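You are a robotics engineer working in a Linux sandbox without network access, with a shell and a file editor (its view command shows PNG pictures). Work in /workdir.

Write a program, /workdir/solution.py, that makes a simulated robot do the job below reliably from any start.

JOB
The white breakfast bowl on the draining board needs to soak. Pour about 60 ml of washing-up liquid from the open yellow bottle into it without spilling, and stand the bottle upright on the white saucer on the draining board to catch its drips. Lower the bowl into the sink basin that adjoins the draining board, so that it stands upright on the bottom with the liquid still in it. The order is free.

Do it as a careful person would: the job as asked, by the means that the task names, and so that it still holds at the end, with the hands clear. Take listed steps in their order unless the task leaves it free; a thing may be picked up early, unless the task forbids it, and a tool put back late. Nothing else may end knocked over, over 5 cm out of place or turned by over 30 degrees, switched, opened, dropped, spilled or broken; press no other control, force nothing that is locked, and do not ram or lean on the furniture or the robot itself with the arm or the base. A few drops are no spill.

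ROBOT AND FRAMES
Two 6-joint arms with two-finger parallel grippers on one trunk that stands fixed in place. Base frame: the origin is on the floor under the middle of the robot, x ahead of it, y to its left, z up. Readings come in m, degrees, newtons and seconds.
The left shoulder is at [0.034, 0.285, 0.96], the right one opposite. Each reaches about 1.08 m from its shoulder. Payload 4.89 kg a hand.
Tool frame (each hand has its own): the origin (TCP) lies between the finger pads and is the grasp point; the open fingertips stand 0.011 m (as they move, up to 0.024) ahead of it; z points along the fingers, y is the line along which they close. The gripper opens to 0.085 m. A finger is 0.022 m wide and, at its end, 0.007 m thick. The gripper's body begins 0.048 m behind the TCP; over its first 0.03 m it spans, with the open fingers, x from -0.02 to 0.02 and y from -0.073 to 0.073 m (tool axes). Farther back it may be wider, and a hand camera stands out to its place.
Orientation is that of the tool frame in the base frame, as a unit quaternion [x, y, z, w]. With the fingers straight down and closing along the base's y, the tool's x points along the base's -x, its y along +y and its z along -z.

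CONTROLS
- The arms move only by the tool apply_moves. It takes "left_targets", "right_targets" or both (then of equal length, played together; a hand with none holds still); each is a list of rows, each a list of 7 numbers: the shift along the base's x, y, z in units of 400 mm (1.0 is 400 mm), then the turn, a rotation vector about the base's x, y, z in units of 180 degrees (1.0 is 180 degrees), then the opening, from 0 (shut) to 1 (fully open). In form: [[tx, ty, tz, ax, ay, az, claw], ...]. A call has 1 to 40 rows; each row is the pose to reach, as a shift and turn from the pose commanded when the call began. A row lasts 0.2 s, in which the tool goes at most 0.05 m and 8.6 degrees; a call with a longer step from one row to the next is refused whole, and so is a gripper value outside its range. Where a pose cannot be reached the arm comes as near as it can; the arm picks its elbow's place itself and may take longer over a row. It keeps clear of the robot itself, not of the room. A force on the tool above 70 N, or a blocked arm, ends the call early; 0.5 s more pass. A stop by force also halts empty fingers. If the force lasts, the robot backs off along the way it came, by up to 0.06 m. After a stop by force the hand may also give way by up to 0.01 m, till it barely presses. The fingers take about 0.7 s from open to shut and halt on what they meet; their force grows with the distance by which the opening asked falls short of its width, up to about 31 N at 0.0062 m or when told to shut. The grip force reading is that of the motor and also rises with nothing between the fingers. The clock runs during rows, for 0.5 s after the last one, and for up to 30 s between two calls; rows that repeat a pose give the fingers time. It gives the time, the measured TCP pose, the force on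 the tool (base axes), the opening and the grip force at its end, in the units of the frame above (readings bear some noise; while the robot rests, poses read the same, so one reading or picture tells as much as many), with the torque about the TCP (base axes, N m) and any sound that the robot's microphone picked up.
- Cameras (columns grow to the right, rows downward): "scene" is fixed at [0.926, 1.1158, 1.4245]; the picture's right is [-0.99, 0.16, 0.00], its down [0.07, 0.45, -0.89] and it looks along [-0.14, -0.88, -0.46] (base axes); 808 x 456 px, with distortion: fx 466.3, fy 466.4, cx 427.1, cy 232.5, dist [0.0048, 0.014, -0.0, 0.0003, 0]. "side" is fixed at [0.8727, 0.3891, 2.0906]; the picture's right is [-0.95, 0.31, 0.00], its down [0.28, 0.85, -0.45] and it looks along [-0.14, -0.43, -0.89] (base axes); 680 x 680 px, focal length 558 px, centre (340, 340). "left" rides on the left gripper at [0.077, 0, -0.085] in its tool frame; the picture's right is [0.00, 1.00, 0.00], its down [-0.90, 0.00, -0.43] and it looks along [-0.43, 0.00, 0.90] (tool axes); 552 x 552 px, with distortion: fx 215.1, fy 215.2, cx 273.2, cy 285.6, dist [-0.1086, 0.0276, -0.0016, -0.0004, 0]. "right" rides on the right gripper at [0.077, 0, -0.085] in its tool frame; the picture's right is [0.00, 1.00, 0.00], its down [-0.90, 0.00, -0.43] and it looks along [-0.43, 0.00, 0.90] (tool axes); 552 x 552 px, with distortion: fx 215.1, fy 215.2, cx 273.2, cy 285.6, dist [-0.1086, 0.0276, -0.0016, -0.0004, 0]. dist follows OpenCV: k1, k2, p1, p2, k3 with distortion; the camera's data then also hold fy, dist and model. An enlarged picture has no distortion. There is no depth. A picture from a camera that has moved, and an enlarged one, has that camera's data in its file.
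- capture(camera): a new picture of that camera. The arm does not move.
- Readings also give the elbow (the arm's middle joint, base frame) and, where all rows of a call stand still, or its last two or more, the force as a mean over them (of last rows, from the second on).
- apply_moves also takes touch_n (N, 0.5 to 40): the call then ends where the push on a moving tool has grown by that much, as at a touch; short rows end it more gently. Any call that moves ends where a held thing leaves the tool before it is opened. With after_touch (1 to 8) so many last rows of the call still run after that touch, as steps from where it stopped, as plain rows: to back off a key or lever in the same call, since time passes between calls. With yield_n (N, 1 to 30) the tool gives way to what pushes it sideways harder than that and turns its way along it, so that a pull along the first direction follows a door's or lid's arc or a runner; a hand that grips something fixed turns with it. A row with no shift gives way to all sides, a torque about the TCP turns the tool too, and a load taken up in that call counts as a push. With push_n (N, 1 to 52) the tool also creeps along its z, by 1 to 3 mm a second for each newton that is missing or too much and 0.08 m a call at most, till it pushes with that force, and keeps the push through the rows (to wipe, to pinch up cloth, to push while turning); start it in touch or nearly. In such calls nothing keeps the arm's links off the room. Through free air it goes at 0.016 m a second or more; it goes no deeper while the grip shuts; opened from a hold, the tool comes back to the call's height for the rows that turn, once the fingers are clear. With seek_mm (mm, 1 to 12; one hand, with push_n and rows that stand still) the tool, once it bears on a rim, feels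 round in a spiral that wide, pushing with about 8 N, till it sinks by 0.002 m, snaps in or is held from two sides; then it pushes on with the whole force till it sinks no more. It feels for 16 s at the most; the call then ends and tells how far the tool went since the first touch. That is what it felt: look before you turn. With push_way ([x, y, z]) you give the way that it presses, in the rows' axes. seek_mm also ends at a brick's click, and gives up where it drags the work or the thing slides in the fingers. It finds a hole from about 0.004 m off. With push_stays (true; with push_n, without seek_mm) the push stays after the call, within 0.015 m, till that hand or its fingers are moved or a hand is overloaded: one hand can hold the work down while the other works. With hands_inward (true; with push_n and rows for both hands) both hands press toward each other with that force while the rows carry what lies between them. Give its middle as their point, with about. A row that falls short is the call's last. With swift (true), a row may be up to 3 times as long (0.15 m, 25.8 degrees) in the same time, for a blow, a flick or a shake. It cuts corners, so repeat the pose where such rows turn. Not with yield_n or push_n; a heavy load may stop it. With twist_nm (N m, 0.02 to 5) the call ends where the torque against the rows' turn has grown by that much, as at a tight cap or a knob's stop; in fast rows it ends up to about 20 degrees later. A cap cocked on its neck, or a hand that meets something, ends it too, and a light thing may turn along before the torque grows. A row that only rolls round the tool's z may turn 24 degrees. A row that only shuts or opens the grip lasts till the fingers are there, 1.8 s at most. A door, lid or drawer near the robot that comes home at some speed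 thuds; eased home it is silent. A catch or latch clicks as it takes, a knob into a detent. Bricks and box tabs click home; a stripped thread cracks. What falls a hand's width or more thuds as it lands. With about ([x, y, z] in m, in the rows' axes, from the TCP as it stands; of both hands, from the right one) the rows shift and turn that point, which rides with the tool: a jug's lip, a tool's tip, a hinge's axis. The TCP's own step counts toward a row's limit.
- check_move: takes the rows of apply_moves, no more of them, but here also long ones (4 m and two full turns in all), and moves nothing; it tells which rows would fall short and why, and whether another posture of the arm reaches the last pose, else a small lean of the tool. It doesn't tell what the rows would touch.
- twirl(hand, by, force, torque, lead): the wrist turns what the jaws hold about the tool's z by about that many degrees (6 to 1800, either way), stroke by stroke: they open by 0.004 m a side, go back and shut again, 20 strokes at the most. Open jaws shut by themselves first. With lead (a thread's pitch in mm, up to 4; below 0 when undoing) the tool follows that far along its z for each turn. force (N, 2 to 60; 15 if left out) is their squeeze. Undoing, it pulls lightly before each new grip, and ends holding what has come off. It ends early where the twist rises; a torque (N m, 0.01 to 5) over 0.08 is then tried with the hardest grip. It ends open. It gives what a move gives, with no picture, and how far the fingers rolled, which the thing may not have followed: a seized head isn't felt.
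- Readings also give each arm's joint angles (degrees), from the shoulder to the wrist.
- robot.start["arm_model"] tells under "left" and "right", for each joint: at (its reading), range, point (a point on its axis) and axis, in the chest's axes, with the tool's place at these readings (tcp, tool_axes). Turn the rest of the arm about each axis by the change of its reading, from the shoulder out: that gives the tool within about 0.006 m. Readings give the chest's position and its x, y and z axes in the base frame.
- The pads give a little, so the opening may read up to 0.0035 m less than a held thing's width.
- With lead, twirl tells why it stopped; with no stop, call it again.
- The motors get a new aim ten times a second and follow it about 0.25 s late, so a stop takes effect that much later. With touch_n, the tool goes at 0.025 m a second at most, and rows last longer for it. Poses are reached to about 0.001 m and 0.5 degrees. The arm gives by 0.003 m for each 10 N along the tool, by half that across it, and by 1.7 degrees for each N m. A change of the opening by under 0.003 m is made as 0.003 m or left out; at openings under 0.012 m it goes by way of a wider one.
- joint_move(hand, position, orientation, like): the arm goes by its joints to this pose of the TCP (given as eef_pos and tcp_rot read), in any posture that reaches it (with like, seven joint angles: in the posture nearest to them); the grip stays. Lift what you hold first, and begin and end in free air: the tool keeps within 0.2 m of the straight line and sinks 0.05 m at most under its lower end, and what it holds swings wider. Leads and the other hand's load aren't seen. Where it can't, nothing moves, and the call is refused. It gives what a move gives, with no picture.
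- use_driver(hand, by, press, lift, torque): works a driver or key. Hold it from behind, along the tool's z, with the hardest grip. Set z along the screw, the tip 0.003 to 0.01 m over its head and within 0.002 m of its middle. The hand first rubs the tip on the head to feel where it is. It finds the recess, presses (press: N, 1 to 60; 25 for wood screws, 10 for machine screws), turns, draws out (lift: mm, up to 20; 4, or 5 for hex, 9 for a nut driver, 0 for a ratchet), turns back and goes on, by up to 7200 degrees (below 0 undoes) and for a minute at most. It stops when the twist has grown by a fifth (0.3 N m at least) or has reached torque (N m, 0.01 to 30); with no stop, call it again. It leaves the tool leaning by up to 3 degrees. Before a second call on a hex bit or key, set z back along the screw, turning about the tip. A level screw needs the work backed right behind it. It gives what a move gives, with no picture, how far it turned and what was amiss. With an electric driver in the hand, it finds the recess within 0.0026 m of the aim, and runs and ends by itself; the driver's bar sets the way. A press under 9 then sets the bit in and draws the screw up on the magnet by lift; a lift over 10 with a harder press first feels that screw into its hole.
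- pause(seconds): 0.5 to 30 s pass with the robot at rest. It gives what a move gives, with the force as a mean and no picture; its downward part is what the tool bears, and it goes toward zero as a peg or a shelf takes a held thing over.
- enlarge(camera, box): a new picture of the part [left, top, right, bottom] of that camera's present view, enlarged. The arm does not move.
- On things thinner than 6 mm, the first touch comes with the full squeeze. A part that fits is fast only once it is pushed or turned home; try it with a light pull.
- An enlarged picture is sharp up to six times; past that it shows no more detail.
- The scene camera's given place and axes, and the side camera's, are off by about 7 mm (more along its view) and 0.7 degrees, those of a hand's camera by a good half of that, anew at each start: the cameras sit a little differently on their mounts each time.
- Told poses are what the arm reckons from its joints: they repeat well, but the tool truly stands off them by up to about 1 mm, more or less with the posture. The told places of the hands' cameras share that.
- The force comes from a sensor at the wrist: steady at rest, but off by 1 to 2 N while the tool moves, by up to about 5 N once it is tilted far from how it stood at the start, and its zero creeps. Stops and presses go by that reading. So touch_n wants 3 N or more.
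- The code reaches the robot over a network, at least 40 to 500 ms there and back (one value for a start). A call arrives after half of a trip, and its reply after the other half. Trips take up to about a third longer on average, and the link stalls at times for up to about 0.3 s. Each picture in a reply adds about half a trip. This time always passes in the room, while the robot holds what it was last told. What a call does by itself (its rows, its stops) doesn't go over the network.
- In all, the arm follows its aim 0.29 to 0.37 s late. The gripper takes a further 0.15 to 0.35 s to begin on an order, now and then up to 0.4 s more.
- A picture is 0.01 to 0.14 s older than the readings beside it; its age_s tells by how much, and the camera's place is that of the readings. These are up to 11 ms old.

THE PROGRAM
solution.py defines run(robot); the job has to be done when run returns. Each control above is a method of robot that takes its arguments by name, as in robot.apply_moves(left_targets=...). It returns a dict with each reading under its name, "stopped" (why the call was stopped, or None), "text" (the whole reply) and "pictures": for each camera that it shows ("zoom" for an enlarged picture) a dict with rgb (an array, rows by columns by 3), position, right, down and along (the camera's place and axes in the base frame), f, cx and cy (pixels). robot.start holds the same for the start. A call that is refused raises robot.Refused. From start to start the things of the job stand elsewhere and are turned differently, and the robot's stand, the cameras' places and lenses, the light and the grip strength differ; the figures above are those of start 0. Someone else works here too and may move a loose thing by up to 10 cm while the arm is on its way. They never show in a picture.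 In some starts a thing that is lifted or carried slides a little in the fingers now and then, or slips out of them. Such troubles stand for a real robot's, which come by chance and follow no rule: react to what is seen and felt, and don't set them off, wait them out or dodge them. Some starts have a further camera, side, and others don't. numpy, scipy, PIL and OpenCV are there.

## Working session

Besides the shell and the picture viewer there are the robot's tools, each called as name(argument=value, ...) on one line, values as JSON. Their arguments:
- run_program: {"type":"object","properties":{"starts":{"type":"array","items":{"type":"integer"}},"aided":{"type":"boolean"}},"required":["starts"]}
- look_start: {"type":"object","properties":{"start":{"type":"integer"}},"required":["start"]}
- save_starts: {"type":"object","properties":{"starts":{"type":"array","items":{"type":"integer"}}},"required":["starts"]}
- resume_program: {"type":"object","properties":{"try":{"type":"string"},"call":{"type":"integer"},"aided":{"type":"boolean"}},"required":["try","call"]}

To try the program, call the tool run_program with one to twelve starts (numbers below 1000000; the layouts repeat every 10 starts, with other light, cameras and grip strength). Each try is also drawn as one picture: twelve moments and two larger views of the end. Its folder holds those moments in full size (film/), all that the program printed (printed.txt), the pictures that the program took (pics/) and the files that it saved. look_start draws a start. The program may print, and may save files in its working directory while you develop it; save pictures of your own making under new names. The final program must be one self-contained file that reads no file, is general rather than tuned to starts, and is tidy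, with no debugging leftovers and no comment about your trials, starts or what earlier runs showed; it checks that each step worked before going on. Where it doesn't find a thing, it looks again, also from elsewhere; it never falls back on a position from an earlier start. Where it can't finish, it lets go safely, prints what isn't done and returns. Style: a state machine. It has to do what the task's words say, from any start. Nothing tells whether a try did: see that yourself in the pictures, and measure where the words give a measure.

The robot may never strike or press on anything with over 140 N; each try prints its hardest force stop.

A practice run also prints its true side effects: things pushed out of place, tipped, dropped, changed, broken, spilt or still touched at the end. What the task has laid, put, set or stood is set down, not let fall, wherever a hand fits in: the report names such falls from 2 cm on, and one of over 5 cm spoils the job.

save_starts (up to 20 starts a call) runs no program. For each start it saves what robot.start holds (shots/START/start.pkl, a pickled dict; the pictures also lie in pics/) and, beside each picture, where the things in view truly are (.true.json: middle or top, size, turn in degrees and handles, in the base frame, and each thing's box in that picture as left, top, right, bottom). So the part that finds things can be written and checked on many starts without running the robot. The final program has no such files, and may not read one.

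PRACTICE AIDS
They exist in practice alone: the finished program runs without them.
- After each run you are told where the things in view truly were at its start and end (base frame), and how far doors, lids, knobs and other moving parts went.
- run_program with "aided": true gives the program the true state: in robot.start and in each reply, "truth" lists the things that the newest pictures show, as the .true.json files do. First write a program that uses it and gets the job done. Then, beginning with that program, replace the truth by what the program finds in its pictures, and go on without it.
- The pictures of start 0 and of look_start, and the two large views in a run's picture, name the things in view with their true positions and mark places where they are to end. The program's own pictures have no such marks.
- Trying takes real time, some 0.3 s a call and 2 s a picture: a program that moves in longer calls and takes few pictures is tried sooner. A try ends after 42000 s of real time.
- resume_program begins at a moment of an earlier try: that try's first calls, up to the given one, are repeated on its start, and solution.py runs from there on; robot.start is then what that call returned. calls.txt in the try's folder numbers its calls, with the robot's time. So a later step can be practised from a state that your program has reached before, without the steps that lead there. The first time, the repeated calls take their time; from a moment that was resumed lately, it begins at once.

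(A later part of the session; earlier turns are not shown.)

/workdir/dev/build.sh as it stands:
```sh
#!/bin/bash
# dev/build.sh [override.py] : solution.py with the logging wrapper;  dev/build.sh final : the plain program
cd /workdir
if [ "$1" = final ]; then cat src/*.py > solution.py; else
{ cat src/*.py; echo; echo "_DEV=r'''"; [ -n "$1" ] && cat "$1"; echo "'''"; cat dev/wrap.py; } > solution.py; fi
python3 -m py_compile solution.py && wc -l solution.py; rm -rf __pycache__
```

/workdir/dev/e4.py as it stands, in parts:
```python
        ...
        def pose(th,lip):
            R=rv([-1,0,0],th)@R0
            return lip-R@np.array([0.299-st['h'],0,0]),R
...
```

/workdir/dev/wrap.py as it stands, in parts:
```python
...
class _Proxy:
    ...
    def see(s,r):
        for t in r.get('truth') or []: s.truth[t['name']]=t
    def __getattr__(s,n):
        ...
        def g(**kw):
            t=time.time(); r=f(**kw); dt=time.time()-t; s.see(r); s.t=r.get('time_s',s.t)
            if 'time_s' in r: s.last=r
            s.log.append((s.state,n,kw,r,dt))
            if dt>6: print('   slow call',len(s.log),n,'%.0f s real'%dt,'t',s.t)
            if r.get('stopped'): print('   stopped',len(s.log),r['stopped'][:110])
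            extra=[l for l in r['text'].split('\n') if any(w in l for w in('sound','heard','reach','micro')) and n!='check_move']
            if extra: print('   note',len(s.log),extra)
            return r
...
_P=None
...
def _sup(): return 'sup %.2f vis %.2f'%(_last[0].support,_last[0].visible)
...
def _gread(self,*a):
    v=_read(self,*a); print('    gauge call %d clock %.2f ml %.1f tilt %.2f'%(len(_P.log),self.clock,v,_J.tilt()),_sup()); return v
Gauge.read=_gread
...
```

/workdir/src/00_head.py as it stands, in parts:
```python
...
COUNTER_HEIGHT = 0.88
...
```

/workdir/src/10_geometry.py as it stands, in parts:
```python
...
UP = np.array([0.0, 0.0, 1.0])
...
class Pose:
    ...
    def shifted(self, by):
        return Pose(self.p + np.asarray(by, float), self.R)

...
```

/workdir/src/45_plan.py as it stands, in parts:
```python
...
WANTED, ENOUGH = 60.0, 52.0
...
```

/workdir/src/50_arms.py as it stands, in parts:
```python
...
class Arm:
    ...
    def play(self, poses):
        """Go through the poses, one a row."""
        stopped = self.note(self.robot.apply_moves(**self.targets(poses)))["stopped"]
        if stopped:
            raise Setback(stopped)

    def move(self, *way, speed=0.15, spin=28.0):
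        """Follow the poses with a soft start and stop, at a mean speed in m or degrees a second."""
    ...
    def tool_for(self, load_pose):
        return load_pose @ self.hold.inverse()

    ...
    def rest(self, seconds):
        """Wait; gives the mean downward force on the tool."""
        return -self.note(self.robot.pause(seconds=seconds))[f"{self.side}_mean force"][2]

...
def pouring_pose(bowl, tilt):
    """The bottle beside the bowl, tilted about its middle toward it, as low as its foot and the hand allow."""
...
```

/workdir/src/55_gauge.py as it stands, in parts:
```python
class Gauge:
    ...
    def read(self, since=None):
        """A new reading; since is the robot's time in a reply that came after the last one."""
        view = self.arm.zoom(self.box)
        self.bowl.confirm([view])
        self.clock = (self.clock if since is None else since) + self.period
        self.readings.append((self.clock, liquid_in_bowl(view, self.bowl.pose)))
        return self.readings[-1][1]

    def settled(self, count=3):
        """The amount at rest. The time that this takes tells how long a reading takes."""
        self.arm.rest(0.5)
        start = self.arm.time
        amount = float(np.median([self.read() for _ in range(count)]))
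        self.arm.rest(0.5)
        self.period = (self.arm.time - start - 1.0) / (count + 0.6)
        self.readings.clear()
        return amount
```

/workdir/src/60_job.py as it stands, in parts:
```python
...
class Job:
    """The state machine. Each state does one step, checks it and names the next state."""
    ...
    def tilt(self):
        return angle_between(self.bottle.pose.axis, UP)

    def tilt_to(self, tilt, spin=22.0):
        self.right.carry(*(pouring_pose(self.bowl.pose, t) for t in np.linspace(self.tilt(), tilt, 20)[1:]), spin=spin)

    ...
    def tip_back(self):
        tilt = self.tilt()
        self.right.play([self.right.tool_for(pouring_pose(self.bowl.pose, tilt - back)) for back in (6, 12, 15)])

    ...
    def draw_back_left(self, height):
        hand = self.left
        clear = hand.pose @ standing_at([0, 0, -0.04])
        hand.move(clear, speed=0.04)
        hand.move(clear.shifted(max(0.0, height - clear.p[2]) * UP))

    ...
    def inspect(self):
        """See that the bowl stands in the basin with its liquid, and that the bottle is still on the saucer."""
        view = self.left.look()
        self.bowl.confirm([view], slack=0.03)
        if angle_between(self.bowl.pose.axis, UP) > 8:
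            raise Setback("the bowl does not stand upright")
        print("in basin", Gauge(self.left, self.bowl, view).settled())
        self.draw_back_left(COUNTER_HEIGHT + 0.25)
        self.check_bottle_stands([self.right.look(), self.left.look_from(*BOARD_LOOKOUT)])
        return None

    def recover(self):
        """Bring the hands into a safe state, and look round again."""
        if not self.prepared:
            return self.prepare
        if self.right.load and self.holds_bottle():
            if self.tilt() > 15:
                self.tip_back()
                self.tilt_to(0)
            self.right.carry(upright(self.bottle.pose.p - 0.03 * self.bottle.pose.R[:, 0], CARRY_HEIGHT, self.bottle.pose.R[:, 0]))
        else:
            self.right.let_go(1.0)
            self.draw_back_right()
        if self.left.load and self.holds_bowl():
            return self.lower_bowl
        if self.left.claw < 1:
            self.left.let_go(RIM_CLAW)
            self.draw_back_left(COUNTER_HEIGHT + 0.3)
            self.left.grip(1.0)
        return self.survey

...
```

run_program(starts=[20,16,28,12], aided=true)

```text
start 20: the program ran to its end; ended at 214 s after 144 calls; force stops 0; side effects: none; picture: runs/011_start20/film.png
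truly, at the start (base frame, m): washing-up liquid bottle middle [0.928, -0.38, 1.03], turned 13.0 degrees; breakfast bowl middle [0.697, -0.044, 0.913], turned -72.0 degrees; saucer middle [0.983, -0.074, 0.888], turned -105.0 degrees; right sink bowl top [0.885, 0.365, 0.56], turned -90.0 degrees
truly, at the end (base frame, m): washing-up liquid bottle middle [0.982, -0.071, 1.037], turned 32.0 degrees; breakfast bowl middle [0.801, 0.297, 0.592], turned -158.0 degrees; saucer middle [0.983, -0.074, 0.888], turned -105.0 degrees; right sink bowl top [0.885, 0.365, 0.56], turned -90.0 degrees; sink cold tap middle [1.208, 0.625, 0.942], turned to -0.0 degrees (shut 0.0, open 120.0)
truly, parts that move: sink cold tap turns from 0 (shut) to 120 (open) degrees: -0 at the start, -0 to -0 on the way, -0 at the end
 6.5200000000000005 period 0.22
   note 116 ['left hand out of reach, approached as far as the arm can: row 2 (row 2: joint 3 at its end (1 is at the shoulder); short by 0.007 m and 0.0 degrees)']
recover: the left hand does not get where it should
== recover call 116 t 177.1 real 457 weight 6.5200000000000005 period 0.22
   note 120 ['left hand out of reach, approached as far as the arm can: row 2 (row 2: joint 3 at its end (1 is at the shoulder); short by 0.007 m and 0.0 degrees)']
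recover: the left hand does not get where it should
== recover call 120 t 182.4 real 466 weight 6.5200000000000005 period 0.22
   note 124 ['left hand out of reach, approached as far as the arm can: row 2 (row 2: joint 3 at its end (1 is at the shoulder); short by 0.007 m and 0.0 degrees)']
recover: the left hand does not get where it should
== recover call 124 t 187.7 real 476 weight 6.5200000000000005 period 0.22
   note 128 ['left hand out of reach, approached as far as the arm can: row 2 (row 2: joint 3 at its end (1 is at the shoulder); short by 0.007 m and 0.0 degrees)']
recover: the left hand does not get where it should
== recover call 128 t 192.9 real 486 weight 6.5200000000000005 period 0.22
   note 132 ['left hand out of reach, approached as far as the arm can: row 2 (row 2: joint 3 at its end (1 is at the shoulder); short by 0.007 m and 0.0 degrees)']
recover: the left hand does not get where it should
== recover call 132 t 198.2 real 495 weight 6.5200000000000005 period 0.22
   note 136 ['left hand out of reach, approached as far as the arm can: row 2 (row 2: joint 3 at its end (1 is at the shoulder); short by 0.007 m and 0.0 degrees)']
recover: the left hand does not get where it should
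== recover call 136 t 203.7 real 503 weight 6.5200000000000005 period 0.22
   note 140 ['left hand out of reach, approached as far as the arm can: row 2 (row 2: joint 3 at its end (1 is at the shoulder); short by 0.007 m and 0.0 degrees)']
recover: the left hand does not get where it should
== recover call 140 t 209.0 real 512 weight 6.5200000000000005 period 0.22
   note 144 ['left hand out of reach, approached as far as the arm can: row 2 (row 2: joint 3 at its end (1 is at the shoulder); short by 0.007 m and 0.0 degrees)']
recover: the left hand does not get where it should
== give_up call 144 t 214.3 real 521 weight 6.5200000000000005 period 0.22
done: about 60 ml poured into the bowl (60 ml measured)
done: bottle stood on the saucer
done: bowl lowered into the basin
real 521

start 16: the program ran to its end; ended at 209 s after 144 calls; force stops 0; side effects: none; picture: runs/011_start16/film.png
truly, at the start (base frame, m): washing-up liquid bottle middle [0.697, -0.336, 1.03], turned -38.0 degrees; breakfast bowl middle [0.739, -0.029, 0.914], turned 104.0 degrees; saucer middle [0.973, -0.075, 0.888], turned 63.0 degrees; right sink bowl top [0.885, 0.365, 0.56], turned -90.0 degrees
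truly, at the end (base frame, m): washing-up liquid bottle middle [0.974, -0.074, 1.037], turned -25.0 degrees; breakfast bowl middle [0.796, 0.297, 0.592], turned 11.0 degrees; saucer middle [0.973, -0.075, 0.888], turned 63.0 degrees; right sink bowl top [0.885, 0.365, 0.56], turned -90.0 degrees; sink cold tap middle [1.208, 0.625, 0.942], turned to -0.0 degrees (shut 0.0, open 120.0)
truly, parts that move: sink cold tap turns from 0 (shut) to 120 (open) degrees: -0 at the start, -0 to -0 on the way, -0 at the end
 by 0.041 m and 0.0 degrees)']
inspect: the left hand does not get where it should
== recover call 112 t 166.9 real 444 weight 7.59 period 0.19
   note 116 ['left hand out of reach, approached as far as the arm can: row 2 (row 2: joint 3 at its end (1 is at the shoulder); short by 0.007 m and 0.0 degrees)']
recover: the left hand does not get where it should
== recover call 116 t 172.2 real 454 weight 7.59 period 0.19
   note 120 ['left hand out of reach, approached as far as the arm can: row 2 (row 2: joint 3 at its end (1 is at the shoulder); short by 0.007 m and 0.0 degrees)']
recover: the left hand does not get where it should
== recover call 120 t 177.4 real 463 weight 7.59 period 0.19
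   note 124 ['left hand out of reach, approached as far as the arm can: row 2 (row 2: joint 3 at its end (1 is at the shoulder); short by 0.007 m and 0.0 degrees)']
recover: the left hand does not get where it should
== recover call 124 t 182.6 real 473 weight 7.59 period 0.19
   note 128 ['left hand out of reach, approached as far as the arm can: row 2 (row 2: joint 3 at its end (1 is at the shoulder); short by 0.007 m and 0.0 degrees)']
recover: the left hand does not get where it should
== recover call 128 t 187.8 real 483 weight 7.59 period 0.19
   note 132 ['left hand out of reach, approached as far as the arm can: row 2 (row 2: joint 3 at its end (1 is at the shoulder); short by 0.007 m and 0.0 degrees)']
recover: the left hand does not get where it should
== recover call 132 t 193.0 real 493 weight 7.59 period 0.19
   note 136 ['left hand out of reach, approached as far as the arm can: row 2 (row 2: joint 3 at its end (1 is at the shoulder); short by 0.007 m and 0.0 degrees)']
recover: the left hand does not get where it should
== recover call 136 t 198.2 real 502 weight 7.59 period 0.19
   note 140 ['left hand out of reach, approached as far as the arm can: row 2 (row 2: joint 3 at its end (1 is at the shoulder); short by 0.007 m and 0.0 degrees)']
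recover: the left hand does not get where it should
== recover call 140 t 203.3 real 511 weight 7.59 period 0.19
   note 144 ['left hand out of reach, approached as far as the arm can: row 2 (row 2: joint 3 at its end (1 is at the shoulder); short by 0.007 m and 0.0 degrees)']
recover: the left hand does not get where it should
== give_up call 144 t 208.5 real 520 weight 7.59 period 0.19
done: about 60 ml poured into the bowl (60 ml measured)
done: bottle stood on the saucer
done: bowl lowered into the basin
real 520

start 28: the program ran to its end; ended at 177 s after 130 calls; force stops 0; side effects: none; picture: runs/011_start28/film.png
truly, at the start (base frame, m): washing-up liquid bottle middle [0.697, -0.326, 1.03], turned -161.0 degrees; breakfast bowl middle [0.761, -0.09, 0.914], turned 80.0 degrees; saucer middle [1.064, -0.105, 0.89], turned -50.0 degrees; right sink bowl top [0.885, 0.365, 0.56], turned -90.0 degrees
truly, at the end (base frame, m): washing-up liquid bottle middle [1.072, -0.102, 1.038], turned -151.0 degrees; breakfast bowl middle [0.799, 0.299, 0.592], turned -19.0 degrees; saucer middle [1.064, -0.105, 0.89], turned -50.0 degrees; right sink bowl top [0.885, 0.365, 0.56], turned -90.0 degrees; sink cold tap middle [1.208, 0.625, 0.942], turned to -0.0 degrees (shut 0.0, open 120.0)
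truly, parts that move: sink cold tap turns from 0 (shut) to 120 (open) degrees: -0 at the start, -0 to -0 on the way, -0 at the end
t by 0.007 m and 0.0 degrees)']
recover: the left hand does not get where it should
== recover call 98 t 137.9 real 380 weight 5.64 period 0.14
   note 102 ['left hand out of reach, approached as far as the arm can: row 2 (row 2: joint 3 at its end (1 is at the shoulder); short by 0.007 m and 0.0 degrees)']
recover: the left hand does not get where it should
== recover call 102 t 142.8 real 389 weight 5.64 period 0.14
   note 106 ['left hand out of reach, approached as far as the arm can: row 2 (row 2: joint 3 at its end (1 is at the shoulder); short by 0.007 m and 0.0 degrees)']
recover: the left hand does not get where it should
== recover call 106 t 147.7 real 397 weight 5.64 period 0.14
   note 110 ['left hand out of reach, approached as far as the arm can: row 2 (row 2: joint 3 at its end (1 is at the shoulder); short by 0.007 m and 0.0 degrees)']
recover: the left hand does not get where it should
== recover call 110 t 152.6 real 405 weight 5.64 period 0.14
   note 114 ['left hand out of reach, approached as far as the arm can: row 2 (row 2: joint 3 at its end (1 is at the shoulder); short by 0.007 m and 0.0 degrees)']
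recover: the left hand does not get where it should
== recover call 114 t 157.5 real 414 weight 5.64 period 0.14
   note 118 ['left hand out of reach, approached as far as the arm can: row 2 (row 2: joint 3 at its end (1 is at the shoulder); short by 0.007 m and 0.0 degrees)']
recover: the left hand does not get where it should
== recover call 118 t 162.4 real 422 weight 5.64 period 0.14
   note 122 ['left hand out of reach, approached as far as the arm can: row 2 (row 2: joint 3 at its end (1 is at the shoulder); short by 0.007 m and 0.0 degrees)']
recover: the left hand does not get where it should
== recover call 122 t 167.3 real 431 weight 5.64 period 0.14
   note 126 ['left hand out of reach, approached as far as the arm can: row 2 (row 2: joint 3 at its end (1 is at the shoulder); short by 0.007 m and 0.0 degrees)']
recover: the left hand does not get where it should
== recover call 126 t 172.3 real 440 weight 5.64 period 0.14
   note 130 ['left hand out of reach, approached as far as the arm can: row 2 (row 2: joint 3 at its end (1 is at the shoulder); short by 0.007 m and 0.0 degrees)']
recover: the left hand does not get where it should
== give_up call 130 t 177.2 real 449 weight 5.64 period 0.14
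done: about 60 ml poured into the bowl (60 ml measured)
done: bottle stood on the saucer
done: bowl lowered into the basin
real 449

start 12: the program ran to its end; ended at 187 s after 130 calls; force stops 0; side effects: none; picture: runs/011_start12/film.png
truly, at the start (base frame, m): washing-up liquid bottle middle [0.791, -0.27, 1.029], turned -5.0 degrees; breakfast bowl middle [0.726, -0.137, 0.914], turned 4.0 degrees; saucer middle [0.942, -0.116, 0.888], turned -172.0 degrees; right sink bowl top [0.885, 0.365, 0.56], turned -90.0 degrees
truly, at the end (base frame, m): washing-up liquid bottle middle [0.944, -0.116, 1.037], turned 4.0 degrees; breakfast bowl middle [0.799, 0.297, 0.592], turned -90.0 degrees; saucer middle [0.942, -0.116, 0.888], turned -172.0 degrees; right sink bowl top [0.885, 0.365, 0.56], turned -90.0 degrees; sink standpipe middle [1.242, 0.217, 1.016], turned -90.0 degrees; sink cold tap middle [1.208, 0.625, 0.942], turned to -0.0 degrees (shut 0.0, open 120.0); sink standpipe middle [1.242, 0.15, 1.016], turned -90.0 degrees
truly, parts that move: sink cold tap turns from 0 (shut) to 120 (open) degrees: -0 at the start, -0 to -0 on the way, -0 at the end
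t by 0.007 m and 0.0 degrees)']
recover: the left hand does not get where it should
== recover call 98 t 144.8 real 392 weight 7.03 period 0.25
   note 102 ['left hand out of reach, approached as far as the arm can: row 2 (row 2: joint 3 at its end (1 is at the shoulder); short by 0.007 m and 0.0 degrees)']
recover: the left hand does not get where it should
== recover call 102 t 150.2 real 400 weight 7.03 period 0.25
   note 106 ['left hand out of reach, approached as far as the arm can: row 2 (row 2: joint 3 at its end (1 is at the shoulder); short by 0.007 m and 0.0 degrees)']
recover: the left hand does not get where it should
== recover call 106 t 155.5 real 408 weight 7.03 period 0.25
   note 110 ['left hand out of reach, approached as far as the arm can: row 2 (row 2: joint 3 at its end (1 is at the shoulder); short by 0.007 m and 0.0 degrees)']
recover: the left hand does not get where it should
== recover call 110 t 160.8 real 416 weight 7.03 period 0.25
   note 114 ['left hand out of reach, approached as far as the arm can: row 2 (row 2: joint 3 at its end (1 is at the shoulder); short by 0.007 m and 0.0 degrees)']
recover: the left hand does not get where it should
== recover call 114 t 166.1 real 425 weight 7.03 period 0.25
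   note 118 ['left hand out of reach, approached as far as the arm can: row 2 (row 2: joint 3 at its end (1 is at the shoulder); short by 0.007 m and 0.0 degrees)']
recover: the left hand does not get where it should
== recover call 118 t 171.4 real 434 weight 7.03 period 0.25
   note 122 ['left hand out of reach, approached as far as the arm can: row 2 (row 2: joint 3 at its end (1 is at the shoulder); short by 0.007 m and 0.0 degrees)']
recover: the left hand does not get where it should
== recover call 122 t 176.7 real 444 weight 7.03 period 0.25
   note 126 ['left hand out of reach, approached as far as the arm can: row 2 (row 2: joint 3 at its end (1 is at the shoulder); short by 0.007 m and 0.0 degrees)']
recover: the left hand does not get where it should
== recover call 126 t 182.0 real 452 weight 7.03 period 0.25
   note 130 ['left hand out of reach, approached as far as the arm can: row 2 (row 2: joint 3 at its end (1 is at the shoulder); short by 0.007 m and 0.0 degrees)']
recover: the left hand does not get where it should
== give_up call 130 t 187.3 real 462 weight 7.03 period 0.25
done: about 60 ml poured into the bowl (60 ml measured)
done: bottle stood on the saucer
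done: bowl lowered into the basin
real 462
```

```bash
cd /workdir && grep -v "note\|^recover\|== recover" runs/011_start16/printed.txt | cut -c1-230
```

```text
== prepare call 0 t 0 real 0 weight None period None
   slow call 1 apply_moves 6 s real t 3.6
   slow call 2 joint_move 7 s real t 7.3
== survey call 2 t 7.3 real 13 weight None period None
   slow call 4 apply_moves 9 s real t 13.7
   slow call 6 apply_moves 8 s real t 17.7
    find basin err [4.2 1.1 2.3] tilt 0.0/None 
    find bottle err [-2.5 -1.9  4.3] tilt 1.1/2 
    find saucer err [-1.3 -1.4  2. ] tilt 2.2/0 
    find bowl err [-0.4 -1.6  1.3] tilt 2.2/0 
== take_bottle call 8 t 17.7 real 39 weight None period None
   slow call 9 apply_moves 7 s real t 22.2
    confirm bottle err [-2.3 -1.1  2.3] tilt 0.9/2 sup 0.93 vis 1.00
    confirm bottle err [-2.  -1.1  2.5] tilt 1.0/2 sup 0.93 vis 1.00
    confirm bottle err [-2.2 -1.2  2.2] tilt 0.9/2 sup 0.89 vis 1.00
    confirm bottle err [-1.9 -0.8  1.9] tilt 1.1/2 sup 0.84 vis 1.00
    confirm bottle err [-0.1 -0.5  2. ] tilt 2.5/2 sup 0.83 vis 1.00
   slow call 27 apply_moves 8 s real t 39.4
    hold err [ 0.4 -0.6  1.7] tilt 0.3/1 sup 0.87 vis 1.00 hold [-0.1553 -0.      0.0051] [1.     0.     0.0031] open 0.0733
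== aim_bottle call 30 t 41.0 real 100 weight 7.59 period None
    confirm bowl err [-0.6 -0.4  4.3] tilt 1.9/0 sup 1.00 vis 1.00
   slow call 32 apply_moves 9 s real t 44.2
    hold err [ 0.5 -0.5  2.6] tilt 1.4/1 sup 0.66 vis 1.00 hold [-0.1548 -0.      0.0022] [0.9998 0.     0.0221] open 0.0733
   slow call 35 apply_moves 8 s real t 47.4
    confirm bowl err [-0.4 -0.8  0.7] tilt 0.6/0 sup 1.00 vis 1.00
   slow call 37 apply_moves 15 s real t 51.9
    hold err [0.9 2.5 2.3] tilt 67.6/68 sup 0.78 vis 0.72 hold [-0.1529  0.      0.0003] [ 0.9994 -0.      0.0338] open 0.0733
    confirm bowl err [-0.2 -1.  -0.2] tilt 0.2/0 sup 1.00 vis 1.00
    gauge call 41 clock 0.00 ml 0.0 tilt 67.63 sup 1.00 vis 1.00
    confirm bowl err [-0.2 -1.  -0.2] tilt 0.2/0 sup 1.00 vis 1.00
    gauge call 42 clock 0.00 ml 0.0 tilt 67.63 sup 1.00 vis 1.00
    confirm bowl err [-0.2 -1.  -0.2] tilt 0.2/0 sup 1.00 vis 1.00
    gauge call 43 clock 0.00 ml 0.0 tilt 67.63 sup 1.00 vis 1.00
== start_flow call 44 t 55.1 real 151 weight 7.59 period 0.19
== end_pouring call 44 t 55.1 real 151 weight 7.59 period 0.19
   slow call 45 apply_moves 14 s real t 59.5
== stand_bottle call 45 t 59.5 real 165 weight 7.59 period 0.19
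   slow call 46 apply_moves 9 s real t 62.6
    confirm saucer err [-0.7  0.   1.3] tilt 1.6/0 sup 1.00 vis 1.00
   slow call 49 apply_moves 11 s real t 66.5
    confirm saucer err [-0.8  0.3  1.6] tilt 1.5/0 sup 0.73 vis 1.00
    hold err [-0.8 -0.9  2.3] tilt 0.5/1 sup 0.90 vis 0.86 hold [-0.1559 -0.      0.0007] [0.9997 0.     0.0248] open 0.073
   slow call 53 apply_moves 7 s real t 69.1
    confirm saucer err [-0.8  0.4  1.4] tilt 1.2/0 sup 0.77 vis 1.00
    hold err [-0.3 -0.7  1.5] tilt 0.5/1 sup 0.92 vis 1.00 hold [-0.1558 -0.      0.0012] [0.9998 0.     0.0213] open 0.073
   slow call 58 apply_moves 7 s real t 73.0
   stopped 58 stopped in row 7 (right hand): the force on the tool changed by as much as was asked; the commanded pose now l
    hold err [-0.8 -0.5  2.1] tilt 0.3/1 sup 0.92 vis 1.00 hold [-0.1559  0.      0.0017] [ 0.9998 -0.      0.0203] open 0.073
   slow call 62 apply_moves 7 s real t 78.8
    confirm bottle err [-1.   0.2  2.4] tilt 0.1/0 sup 0.91 vis 1.00
   slow call 65 apply_moves 10 s real t 84.0
== take_bowl call 65 t 84.0 real 238 weight 7.59 period 0.19
   slow call 66 apply_moves 9 s real t 88.3
    confirm bowl err [-1.4 -1.5 -0.3] tilt 0.7/0 sup 1.00 vis 1.00
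    confirm bowl err [-0.5 -0.7 -0.6] tilt 0.7/0 sup 0.97 vis 0.89
    confirm bowl FAILED sup 0.16 vis 0.82 err [-52.8  25.6   2.9] tilt 6.6/0 old err [-67.5  30.3   1.4] tilt 0.7/0
take_bowl: the bowl is not where it was
== survey call 77 t 104.7 real 287 weight 7.59 period 0.19
   slow call 79 apply_moves 9 s real t 110.4
   slow call 81 apply_moves 9 s real t 114.3
    find bottle err [0.4 0.5 1.9] tilt 0.8/0 
    find bowl err [-0.9 -1.5  0.7] tilt 1.9/0 
== take_bowl call 83 t 114.3 real 314 weight 7.59 period 0.19
   slow call 84 apply_moves 9 s real t 118.5
    confirm bowl err [-1.7 -0.8 -0.6] tilt 0.7/0 sup 1.00 vis 1.00
    confirm bowl err [-0.9 -0.5 -1. ] tilt 0.6/0 sup 0.99 vis 0.90
    confirm bowl err [-0.7 -0.4 -1.3] tilt 0.6/0 sup 0.92 vis 0.83
    confirm bowl err [-0.9 -0.6 -1.3] tilt 0.5/0 sup 0.80 vis 0.76
   slow call 94 apply_moves 7 s real t 131.8
    bowl hold nominal err [ 0.8 -2.   0.1] tilt 0.2/1 fit err [-4.1  0.5 -0.3] tilt 1.0/1 sup 0.89 vis 0.49 open 0.0064
== lower_bowl call 95 t 131.8 real 361 weight 7.59 period 0.19
   slow call 96 apply_moves 15 s real t 137.7
   slow call 97 apply_moves 15 s real t 143.6
    bowl hold nominal err [-1.8 -0.1  1.1] tilt 0.4/1 fit err [1.5 3.9 0.9] tilt 0.9/1 sup 0.86 vis 0.49 open 0.0064
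   slow call 99 apply_moves 14 s real t 149.0
    bowl hold nominal err [-2.2  0.2  0.7] tilt 0.2/1 fit err [1.3 5.  1.2] tilt 1.2/1 sup 0.89 vis 0.49 open 0.0064
   slow call 101 apply_moves 10 s real t 153.1
   stopped 101 stopped in row 17 (left hand): the force on the tool changed by as much as was asked; the commanded pose now l
== inspect call 104 t 159.6 real 429 weight 7.59 period 0.19
    confirm bowl err [-2.  -0.1 -1.1] tilt 1.0/0 sup 0.88 vis 1.00
    confirm bowl err [-2.   0.2 -1.3] tilt 0.1/0 sup 0.90 vis 1.00
    gauge call 107 clock 0.00 ml 0.0 tilt 0.80 sup 0.90 vis 1.00
    confirm bowl err [-2.   0.2 -1.3] tilt 0.1/0 sup 0.89 vis 1.00
    gauge call 108 clock 0.00 ml 0.0 tilt 0.80 sup 0.89 vis 1.00
    confirm bowl err [-1.9  0.2 -1.3] tilt 0.1/0 sup 0.92 vis 1.00
    gauge call 109 clock 0.00 ml 0.0 tilt 0.80 sup 0.92 vis 1.00
in basin 0.0
inspect: the left hand does not get where it should
== give_up call 144 t 208.5 real 520 weight 7.59 period 0.19
done: about 60 ml poured into the bowl (60 ml measured)
done: bottle stood on the saucer
done: bowl lowered into the basin
real 520
```

```bash
cd /workdir && grep -v "note\|^recover\|== recover" runs/011_start20/printed.txt | cut -c1-200
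```

```text
== prepare call 0 t 0 real 0 weight None period None
   slow call 2 joint_move 7 s real t 5.6
== survey call 2 t 5.6 real 10 weight None period None
   slow call 4 apply_moves 8 s real t 11.9
   slow call 6 apply_moves 7 s real t 16.0
    find basin err [6.5 4.1 2.9] tilt 0.0/None 
    find bottle err [-3.9  1.2 -0.5] tilt 2.6/1 
    find saucer err [ 0.3  1.3 -0.3] tilt 2.4/0 
    find bowl err [ 1.3  0.3 -1.6] tilt 3.0/2 
== take_bottle call 8 t 16.0 real 34 weight None period None
   slow call 9 apply_moves 8 s real t 21.0
    confirm bottle err [-2.9  1.1  0.1] tilt 3.0/1 sup 0.80 vis 1.00
    confirm bottle err [-2.6  1.   0.5] tilt 3.0/1 sup 0.81 vis 1.00
    confirm bottle err [-3.   0.6  0.5] tilt 2.7/1 sup 0.83 vis 1.00
    confirm bottle err [-3.1  0.4  0.4] tilt 2.4/1 sup 0.79 vis 1.00
    confirm bottle err [-1.8  0.5  0.1] tilt 1.3/1 sup 0.80 vis 1.00
   slow call 27 apply_moves 8 s real t 38.3
    hold err [-3.1 -0.1 -0.2] tilt 1.4/1 sup 0.81 vis 1.00 hold [-0.1551 -0.     -0.005 ] [0.998  0.     0.0628] open 0.0735
== aim_bottle call 30 t 40.0 real 95 weight 6.5200000000000005 period None
    confirm bowl err [0.7 2.3 3.3] tilt 3.0/2 sup 1.00 vis 0.94
   slow call 32 apply_moves 14 s real t 44.8
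    hold err [0.5 0.  1.8] tilt 0.9/1 sup 0.71 vis 1.00 hold [-0.1538 -0.      0.    ] [0.9988 0.     0.0482] open 0.0731
   slow call 35 apply_moves 8 s real t 48.0
    confirm bowl err [ 0.   0.6 -0. ] tilt 2.5/2 sup 1.00 vis 1.00
   slow call 37 apply_moves 14 s real t 52.6
    hold err [0.9 3.2 0.8] tilt 69.8/70 sup 0.78 vis 0.76 hold [-0.1525 -0.      0.0002] [0.9985 0.     0.0543] open 0.0735
    confirm bowl err [ 0.3  0.2 -1.1] tilt 2.2/2 sup 1.00 vis 1.00
    gauge call 41 clock 0.00 ml 0.0 tilt 69.78 sup 1.00 vis 1.00
    confirm bowl err [ 0.3  0.2 -1.1] tilt 2.2/2 sup 1.00 vis 1.00
    gauge call 42 clock 0.00 ml 0.0 tilt 69.78 sup 1.00 vis 1.00
    confirm bowl err [ 0.3  0.2 -1.1] tilt 2.2/2 sup 1.00 vis 1.00
    gauge call 43 clock 0.00 ml 0.0 tilt 69.78 sup 1.00 vis 1.00
== start_flow call 44 t 56.0 real 151 weight 6.5200000000000005 period 0.22
== end_pouring call 44 t 56.0 real 151 weight 6.5200000000000005 period 0.22
   slow call 45 apply_moves 14 s real t 60.4
== stand_bottle call 45 t 60.4 real 165 weight 6.5200000000000005 period 0.22
   slow call 46 apply_moves 10 s real t 63.6
    confirm saucer err [-1.3  0.8 -0.5] tilt 1.6/0 sup 1.00 vis 1.00
   slow call 49 apply_moves 13 s real t 68.1
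    confirm saucer err [-1.8  1.4  0.1] tilt 1.5/0 sup 0.75 vis 1.00
    hold err [-1.7 -0.2  0.1] tilt 0.4/1 sup 0.82 vis 0.80 hold [-0.1555 -0.     -0.0023] [0.9986 0.     0.052 ] open 0.0731
   slow call 53 apply_moves 6 s real t 70.8
    confirm saucer err [-1.8  1.5 -0.1] tilt 1.2/0 sup 0.77 vis 1.00
    hold err [-1.7 -0.9  0. ] tilt 0.5/1 sup 0.86 vis 1.00 hold [-0.1555 -0.     -0.0019] [0.9988 0.     0.0494] open 0.0731
   slow call 58 apply_moves 7 s real t 75.0
   stopped 58 stopped in row 8 (right hand): the force on the tool changed by as much as was asked; the commanded pose now l
    hold err [-1.5 -0.8 -0.4] tilt 0.2/0 sup 0.88 vis 1.00 hold [-0.1557  0.     -0.0014] [ 0.9989 -0.      0.0479] open 0.0731
   slow call 62 apply_moves 8 s real t 80.8
    confirm bottle err [-0.9  0.1 -0.3] tilt 0.4/0 sup 0.98 vis 1.00
   slow call 65 apply_moves 10 s real t 86.2
== take_bowl call 65 t 86.2 real 242 weight 6.5200000000000005 period 0.22
   slow call 66 apply_moves 9 s real t 90.8
    confirm bowl err [-0.3  0.6  0.8] tilt 2.9/2 sup 1.00 vis 1.00
    confirm bowl err [0.5 0.5 0.3] tilt 3.0/2 sup 1.00 vis 0.85
    confirm bowl FAILED sup 0.25 vis 0.79 err [34.5 60.1  5.7] tilt 3.8/0 old err [42.5 56.5  1.3] tilt 3.0/0
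take_bowl: the bowl is not where it was
== survey call 77 t 107.2 real 291 weight 6.5200000000000005 period 0.22
   slow call 79 apply_moves 9 s real t 113.3
   slow call 81 apply_moves 9 s real t 117.3
    find bottle err [-0.6  1.6 -2.3] tilt 0.8/0 
    find bowl err [0.4 2.3 3.1] tilt 0.7/0 
== take_bowl call 83 t 117.3 real 319 weight 6.5200000000000005 period 0.22
   slow call 84 apply_moves 9 s real t 121.8
    confirm bowl err [-0.9  0.6  1.3] tilt 0.6/0 sup 1.00 vis 1.00
    confirm bowl err [0.2 0.4 0.3] tilt 0.7/0 sup 1.00 vis 0.86
    confirm bowl err [ 0.3  0.1 -0.2] tilt 0.8/0 sup 0.82 vis 0.81
    confirm bowl err [ 0.4  0.1 -0.6] tilt 0.9/0 sup 0.81 vis 0.76
   slow call 94 apply_moves 7 s real t 135.9
    bowl hold nominal err [-1.3 -4.   0.6] tilt 0.2/2 fit err [-3.2  2.7  1.2] tilt 2.0/2 sup 0.85 vis 0.46 open 0.0046
== lower_bowl call 95 t 135.9 real 364 weight 6.5200000000000005 period 0.22
   slow call 96 apply_moves 17 s real t 142.8
   slow call 97 apply_moves 16 s real t 148.5
    bowl hold nominal err [-4.6  1.7  0.8] tilt 0.4/3 fit err [ 2.4  0.9 -0.4] tilt 2.4/3 sup 0.85 vis 0.46 open 0.0046
   slow call 99 apply_moves 13 s real t 153.9
    bowl hold nominal err [-4.6  2.5  1.5] tilt 0.1/3 fit err [3.  2.5 0.7] tilt 2.6/3 sup 0.82 vis 0.46 open 0.0046
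   slow call 101 apply_moves 10 s real t 158.2
   stopped 101 stopped in row 17 (left hand): the force on the tool changed by as much as was asked; the commanded pose now l
== inspect call 104 t 164.7 real 433 weight 6.5200000000000005 period 0.22
    confirm bowl err [ 1.  -2.  -0.5] tilt 1.3/0 sup 0.88 vis 0.96
    confirm bowl err [ 0.9 -1.7 -0.9] tilt 0.4/0 sup 0.91 vis 0.96
    gauge call 107 clock 0.00 ml 0.0 tilt 0.79 sup 0.91 vis 0.96
    confirm bowl err [ 0.9 -1.6 -0.9] tilt 0.4/0 sup 0.90 vis 0.96
    gauge call 108 clock 0.00 ml 0.0 tilt 0.79 sup 0.90 vis 0.96
    confirm bowl err [ 0.9 -1.6 -0.8] tilt 0.4/0 sup 0.91 vis 0.96
    gauge call 109 clock 0.00 ml 0.0 tilt 0.79 sup 0.91 vis 0.96
in basin 0.0
inspect: the left hand does not get where it should
== give_up call 144 t 214.3 real 521 weight 6.5200000000000005 period 0.22
done: about 60 ml poured into the bowl (60 ml measured)
done: bottle stood on the saucer
done: bowl lowered into the basin
real 521
```

```bash
cd /workdir && for s in 28 12; do grep -v "note\|^recover\|== recover\|slow call\|gauge" runs/011_start$s/printed.txt | cut -c1-170; done
```

```text
== prepare call 0 t 0 real 0 weight None period None
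== survey call 2 t 7.4 real 13 weight None period None
    find basin err [5.2 3.8 4.2] tilt 0.0/None 
    find bottle err [-1.5  0.7  0.7] tilt 1.1/1 
    find saucer err [-0.3  1.6  0.1] tilt 1.7/2 
    find bowl err [ 0.4  0.6 -1. ] tilt 2.6/3 
== take_bottle call 8 t 17.4 real 38 weight None period None
    confirm bottle err [-1.8 -0.2  0.1] tilt 0.5/1 sup 0.88 vis 1.00
    confirm bottle err [-1.6 -0.3  0.4] tilt 0.8/1 sup 0.88 vis 1.00
    confirm bottle err [-1.6  0.1  0.4] tilt 1.0/1 sup 0.84 vis 1.00
    confirm bottle err [-1.7  1.   1. ] tilt 1.2/1 sup 0.80 vis 1.00
    confirm bottle err [-1.4  0.6  1.3] tilt 1.1/1 sup 0.85 vis 1.00
    hold err [-0.9 -0.4  0.4] tilt 0.4/0 sup 0.85 vis 1.00 hold [-0.1558  0.      0.0024] [ 0.9998 -0.      0.0189] open 0.0744
== aim_bottle call 30 t 39.4 real 97 weight 5.64 period None
    confirm bowl err [-0.1  2.4  2.5] tilt 2.7/3 sup 1.00 vis 1.00
    hold err [-2.6 -0.1  0.5] tilt 0.2/1 sup 0.82 vis 1.00 hold [-0.1563  0.     -0.    ] [ 0.9996 -0.      0.0265] open 0.074
    confirm bowl err [-0.2  0.8 -1. ] tilt 2.6/3 sup 1.00 vis 1.00
    hold err [0.7 2.6 1.1] tilt 72.1/72 sup 0.85 vis 0.58 hold [-0.1545  0.      0.0041] [ 0.9998 -0.      0.0179] open 0.074
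    confirm bowl err [-0.2  0.4 -2.1] tilt 3.0/3 sup 1.00 vis 1.00
    confirm bowl err [-0.2  0.4 -2.1] tilt 3.0/3 sup 1.00 vis 1.00
    confirm bowl err [-0.2  0.4 -2.1] tilt 3.0/3 sup 1.00 vis 1.00
== start_flow call 44 t 52.7 real 148 weight 5.64 period 0.14
== end_pouring call 44 t 52.7 real 148 weight 5.64 period 0.14
== stand_bottle call 45 t 57.1 real 164 weight 5.64 period 0.14
    confirm saucer err [-0.6  1.4 -0.4] tilt 1.4/2 sup 1.00 vis 1.00
    confirm saucer err [-1.   2.1  0.4] tilt 1.5/2 sup 0.75 vis 1.00
    hold err [-0.8 -0.5  0.6] tilt 0.3/0 sup 0.93 vis 0.83 hold [-0.1569  0.      0.0023] [ 0.9998 -0.      0.0216] open 0.074
    confirm saucer err [-1.   2.3  0.3] tilt 1.2/2 sup 0.78 vis 1.00
    hold err [-1.1 -0.5  0. ] tilt 0.2/0 sup 0.94 vis 1.00 hold [-0.157  -0.      0.0019] [0.9998 0.     0.0211] open 0.074
   stopped 58 stopped in row 7 (right hand): the force on the tool changed by as much as was asked; the commanded pose now l
    hold err [-0.9 -0.3  0. ] tilt 0.2/0 sup 0.97 vis 1.00 hold [-0.1571  0.      0.0024] [ 0.9998 -0.      0.0206] open 0.074
    confirm bottle err [-1.4  1.2  0.1] tilt 2.3/2 sup 0.94 vis 1.00
== take_bowl call 65 t 81.5 real 240 weight 5.64 period 0.14
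    confirm bowl err [-1.   0.4 -0.2] tilt 2.6/3 sup 1.00 vis 1.00
    confirm bowl err [-0.8  0.4 -0.8] tilt 2.6/3 sup 1.00 vis 0.83
    confirm bowl err [-0.5  0.2 -1.2] tilt 2.5/3 sup 1.00 vis 0.81
    confirm bowl err [ 0.2  0.3 -1.8] tilt 2.3/3 sup 0.83 vis 0.74
    bowl hold nominal err [-0.1 -3.3 -0.7] tilt 0.3/2 fit err [-3.6  1.9  0.2] tilt 1.9/2 sup 0.89 vis 0.48 open 0.0052
== lower_bowl call 77 t 98.4 real 282 weight 5.64 period 0.14
    bowl hold nominal err [-3.5  0.5 -0.7] tilt 0.2/2 fit err [3.  4.5 0.2] tilt 2.6/2 sup 0.89 vis 0.48 open 0.0052
    bowl hold nominal err [-4.3  0.9 -0.7] tilt 0.3/2 fit err [-3.3 -3.3 -3.2] tilt 1.0/2 sup 0.86 vis 0.50 open 0.0052
   stopped 83 stopped in row 17 (left hand): the force on the tool changed by as much as was asked; the commanded pose now l
== inspect call 86 t 126.0 real 357 weight 5.64 period 0.14
    confirm bowl err [-1.1 -0.3 -0.5] tilt 0.3/0 sup 0.92 vis 0.99
    confirm bowl err [-1.5 -0.9 -2.2] tilt 0.2/0 sup 0.89 vis 1.00
    confirm bowl err [-1.5 -1.1 -2.4] tilt 0.4/0 sup 0.92 vis 1.00
    confirm bowl err [-1.5 -1.  -2.3] tilt 0.3/0 sup 0.89 vis 1.00
in basin 0.0
inspect: the left hand does not get where it should
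== give_up call 130 t 177.2 real 449 weight 5.64 period 0.14
done: about 60 ml poured into the bowl (60 ml measured)
done: bottle stood on the saucer
done: bowl lowered into the basin
real 449
== prepare call 0 t 0 real 0 weight None period None
== survey call 2 t 7.6 real 13 weight None period None
    find basin err [5.5 1.6 0.5] tilt 0.0/None 
    find bottle err [-3.   0.3  1.6] tilt 0.9/0 
    find saucer err [-0.6  0.2  1.7] tilt 1.9/0 
    find bowl err [0.8 0.6 1.2] tilt 4.2/4 
== take_bottle call 8 t 17.9 real 37 weight None period None
    confirm bottle err [-2.5  1.1  1.4] tilt 1.0/0 sup 0.93 vis 1.00
    confirm bottle err [-2.7  0.7  1.6] tilt 1.1/0 sup 0.91 vis 1.00
    confirm bottle err [-1.9  0.3  1.5] tilt 1.1/0 sup 0.88 vis 1.00
    confirm bottle err [2.  1.7 1.6] tilt 1.3/0 sup 0.83 vis 1.00
    confirm bottle err [1.7 1.7 1.6] tilt 1.4/0 sup 0.87 vis 1.00
    hold err [2.9 0.7 1.2] tilt 0.9/2 sup 0.73 vis 1.00 hold [-0.1558  0.      0.0029] [ 0.9996 -0.      0.028 ] open 0.0721
== aim_bottle call 30 t 41.6 real 99 weight 7.03 period None
    confirm bowl err [0.7 1.3 2.3] tilt 4.7/4 sup 1.00 vis 1.00
    hold err [-0.3  0.1  1.2] tilt 1.0/1 sup 0.78 vis 1.00 hold [-0.1559 -0.     -0.0022] [0.999  0.     0.0446] open 0.0721
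    confirm bowl err [-0.5  0.  -1.1] tilt 4.0/4 sup 1.00 vis 1.00
    hold err [3.8 2.  0.8] tilt 68.7/69 sup 0.63 vis 1.00 hold [-0.1555  0.      0.0059] [ 0.9999 -0.      0.0169] open 0.0721
    confirm bowl err [-0.4 -0.4 -1.8] tilt 3.7/4 sup 1.00 vis 1.00
    confirm bowl err [-0.3 -0.4 -1.9] tilt 3.7/4 sup 1.00 vis 1.00
    confirm bowl err [-0.4 -0.4 -1.9] tilt 3.7/4 sup 1.00 vis 1.00
== start_flow call 44 t 55.7 real 152 weight 7.03 period 0.25
== end_pouring call 44 t 55.7 real 152 weight 7.03 period 0.25
== stand_bottle call 45 t 60.0 real 168 weight 7.03 period 0.25
    confirm saucer err [-1.2  0.5  0.5] tilt 1.3/0 sup 1.00 vis 1.00
    confirm saucer err [-0.9  0.3  0.2] tilt 1.3/0 sup 0.73 vis 1.00
    hold err [-0.7  0.4  0. ] tilt 1.7/2 sup 0.93 vis 0.89 hold [-0.1622 -0.      0.0066] [ 0.9999  0.     -0.0161] open 0.0716
    confirm saucer err [-0.7  0.4 -0.1] tilt 1.2/0 sup 0.78 vis 1.00
    hold err [-1.2  0.4 -0.2] tilt 0.4/1 sup 0.93 vis 1.00 hold [-0.1624 -0.      0.0066] [ 0.9999  0.     -0.0163] open 0.0716
   stopped 58 stopped in row 7 (right hand): the force on the tool changed by as much as was asked; the commanded pose now l
    hold err [-0.6  0.7  0.3] tilt 0.3/0 sup 0.95 vis 1.00 hold [-0.1624  0.      0.0074] [ 0.9998 -0.     -0.0205] open 0.0716
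    confirm bottle err [-2.   1.3  0.7] tilt 0.3/0 sup 0.96 vis 1.00
== take_bowl call 65 t 84.9 real 246 weight 7.03 period 0.25
    confirm bowl err [-0.8  0.4 -1.5] tilt 4.4/4 sup 1.00 vis 1.00
    confirm bowl err [-0.3  0.4 -1.7] tilt 4.4/4 sup 1.00 vis 0.85
    confirm bowl err [ 0.   0.2 -2. ] tilt 4.4/4 sup 0.85 vis 0.78
    confirm bowl err [-0.3  0.4 -2.2] tilt 4.3/4 sup 0.80 vis 0.76
    bowl hold nominal err [-0.6 -2.8 -1.6] tilt 0.4/3 fit err [-3.4  2.4 -1.7] tilt 2.5/3 sup 0.85 vis 0.48 open 0.0052
== lower_bowl call 77 t 103.5 real 292 weight 7.03 period 0.25
    bowl hold nominal err [-3.1  0.4  0.3] tilt 0.2/6 fit err [ 1.7  2.9 -2.1] tilt 5.6/6 sup 0.88 vis 0.46 open 0.004
    bowl hold nominal err [-4.6  0.6  0.5] tilt 0.2/5 fit err [-0.4  1.2 -2. ] tilt 4.6/5 sup 0.88 vis 0.48 open 0.004
   stopped 83 stopped in row 15 (left hand): the force on the tool changed by as much as was asked; the commanded pose now l
== inspect call 86 t 131.9 real 370 weight 7.03 period 0.25
    confirm bowl err [-0.4  0.4 -0.5] tilt 0.5/0 sup 0.96 vis 0.99
    confirm bowl err [-0.7 -0.4 -2.2] tilt 0.2/0 sup 0.97 vis 1.00
    confirm bowl err [-0.7 -0.4 -2.2] tilt 0.2/0 sup 0.97 vis 1.00
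    confirm bowl err [-0.8 -0.5 -2.2] tilt 0.2/0 sup 0.96 vis 1.00
in basin 0.0
inspect: the left hand does not get where it should
== give_up call 130 t 187.3 real 462 weight 7.03 period 0.25
done: about 60 ml poured into the bowl (60 ml measured)
done: bottle stood on the saucer
done: bowl lowered into the basin
real 462
```

View /workdir/runs/011_start28/film.png

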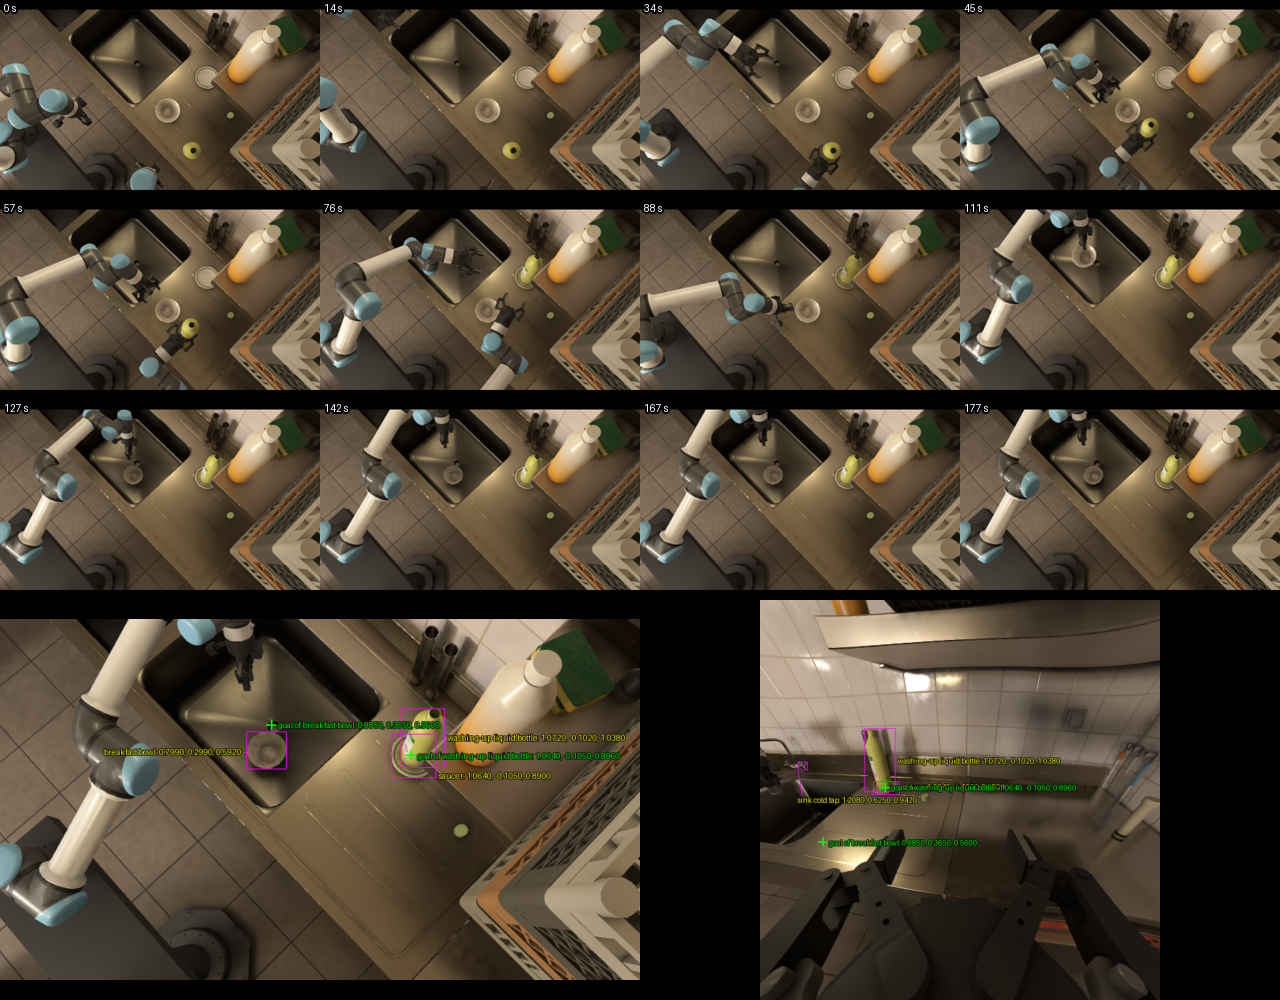

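```bash
cd /workdir && python3 - <<'E'
s=open('src/60_job.py').read()
s=s.replace("self.draw_back_left(COUNTER_HEIGHT + 0.25)\n        self.check","self.left.move(self.left.pose.shifted(0.18 * UP))\n        self.check")
s=s.replace("self.draw_back_left(COUNTER_HEIGHT + 0.3)","self.draw_back_left(COUNTER_HEIGHT + 0.13)")
open('src/60_job.py','w').write(s)
s=open('src/55_gauge.py').read()
s=s.replace('''    def settled(''','''    def trend(self):
        """The newest amount and its growth in ml a second, smoothed over the last readings."""
        times, amounts = np.array(self.readings).T
        recent = times >= min(times[-1] - 1.2, times[-2])
        rate, amount = np.polyfit(times[recent] - times[-1], amounts[recent], 1)
        return amount, rate

    def settled(''')
open('src/55_gauge.py','w').write(s)
s=open('dev/wrap.py').read()
s=s.replace("t=time.time(); r=f(**kw); dt=time.time()-t; s.see(r); s.t=r.get('time_s',s.t)","t=time.time(); r=f(**kw); dt=time.time()-t; s.see(r); t0=s.t; s.t=r.get('time_s',s.t); s.dt=dt")
s=s.replace("if dt>6: print(","if dt>8+4*(s.t-t0) and n!='enlarge': print(")
s=s.replace("_J.tilt()),_sup()); return v","_J.tilt()),_sup(),'real %.0f'%_P.dt,flush=True); return v")
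open('dev/wrap.py','w').write(s)
E
cat > dev/x1.py <<'E'
import os,re
_START=int(re.findall(r'start(\d+)',os.getcwd())[-1]) if re.findall(r'start(\d+)',os.getcwd()) else -1
print('cwd',os.getcwd(),_START)
def _step(self,d):
    self.right.play([self.right.tool_for(pouring_pose(self.bowl.pose, self.tilt() + d))]); print('  step',d,'t',self.right.time,'tilt %.2f'%self.tilt()); self.gauge.read(self.right.time)
def _meter(self):
    g=self.gauge; ease=self.variant; self.round=getattr(self,'round',0)+1
    want=60 if (self.round>1 or not ease) else 42
    if len(g.readings)<2: g.read()
    if ease and self.round==1: _step(self,-1.0)
    last=g.clock
    while True:
        a,r=g.trend(); lead=g.period+0.8
        if r>0 and a+r*(lead+g.period)>=want:
            w=max(0,(want-a)/r-lead); print('  CUT amount %.1f rate %.1f wait %.2f'%(a,r,w)); time.sleep(w); break
        if a>=want: break
        if r<2 and g.clock-last>1.6: _step(self,0.5); last=g.clock
        else: g.read()
    self.tip_back(); print('  tipped t',self.right.time); g.read(self.right.time)
    while g.clock<self.right.time+2: g.read()
    return self.check_amount
def _check(self):
    self.right.rest(0.5); self.amount=self.gauge.settled(); print('AMOUNT',self.amount)
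    return self.start_flow if self.amount<ENOUGH and self.round<2 else self.end_pouring
_sf=Job.start_flow
def _start(self):
    if not hasattr(self,'variant'): self.variant=self.gauge.period>0.2
    if hasattr(self,'broke'):
        self.tilt_to(self.broke-2,spin=5)
        while self.gauge.read(self.right.time) < self.amount + 2 and self.tilt()<110:
            self.right.play([self.right.tool_for(pouring_pose(self.bowl.pose, self.tilt() + 0.5))])
        return self.meter_flow
    n=_sf(self); self.broke=self.tilt(); return n
Job.meter_flow=_meter; Job.check_amount=_check; Job.start_flow=_start
E
dev/build.sh dev/x1.py
```

```text
1090 solution.py
```

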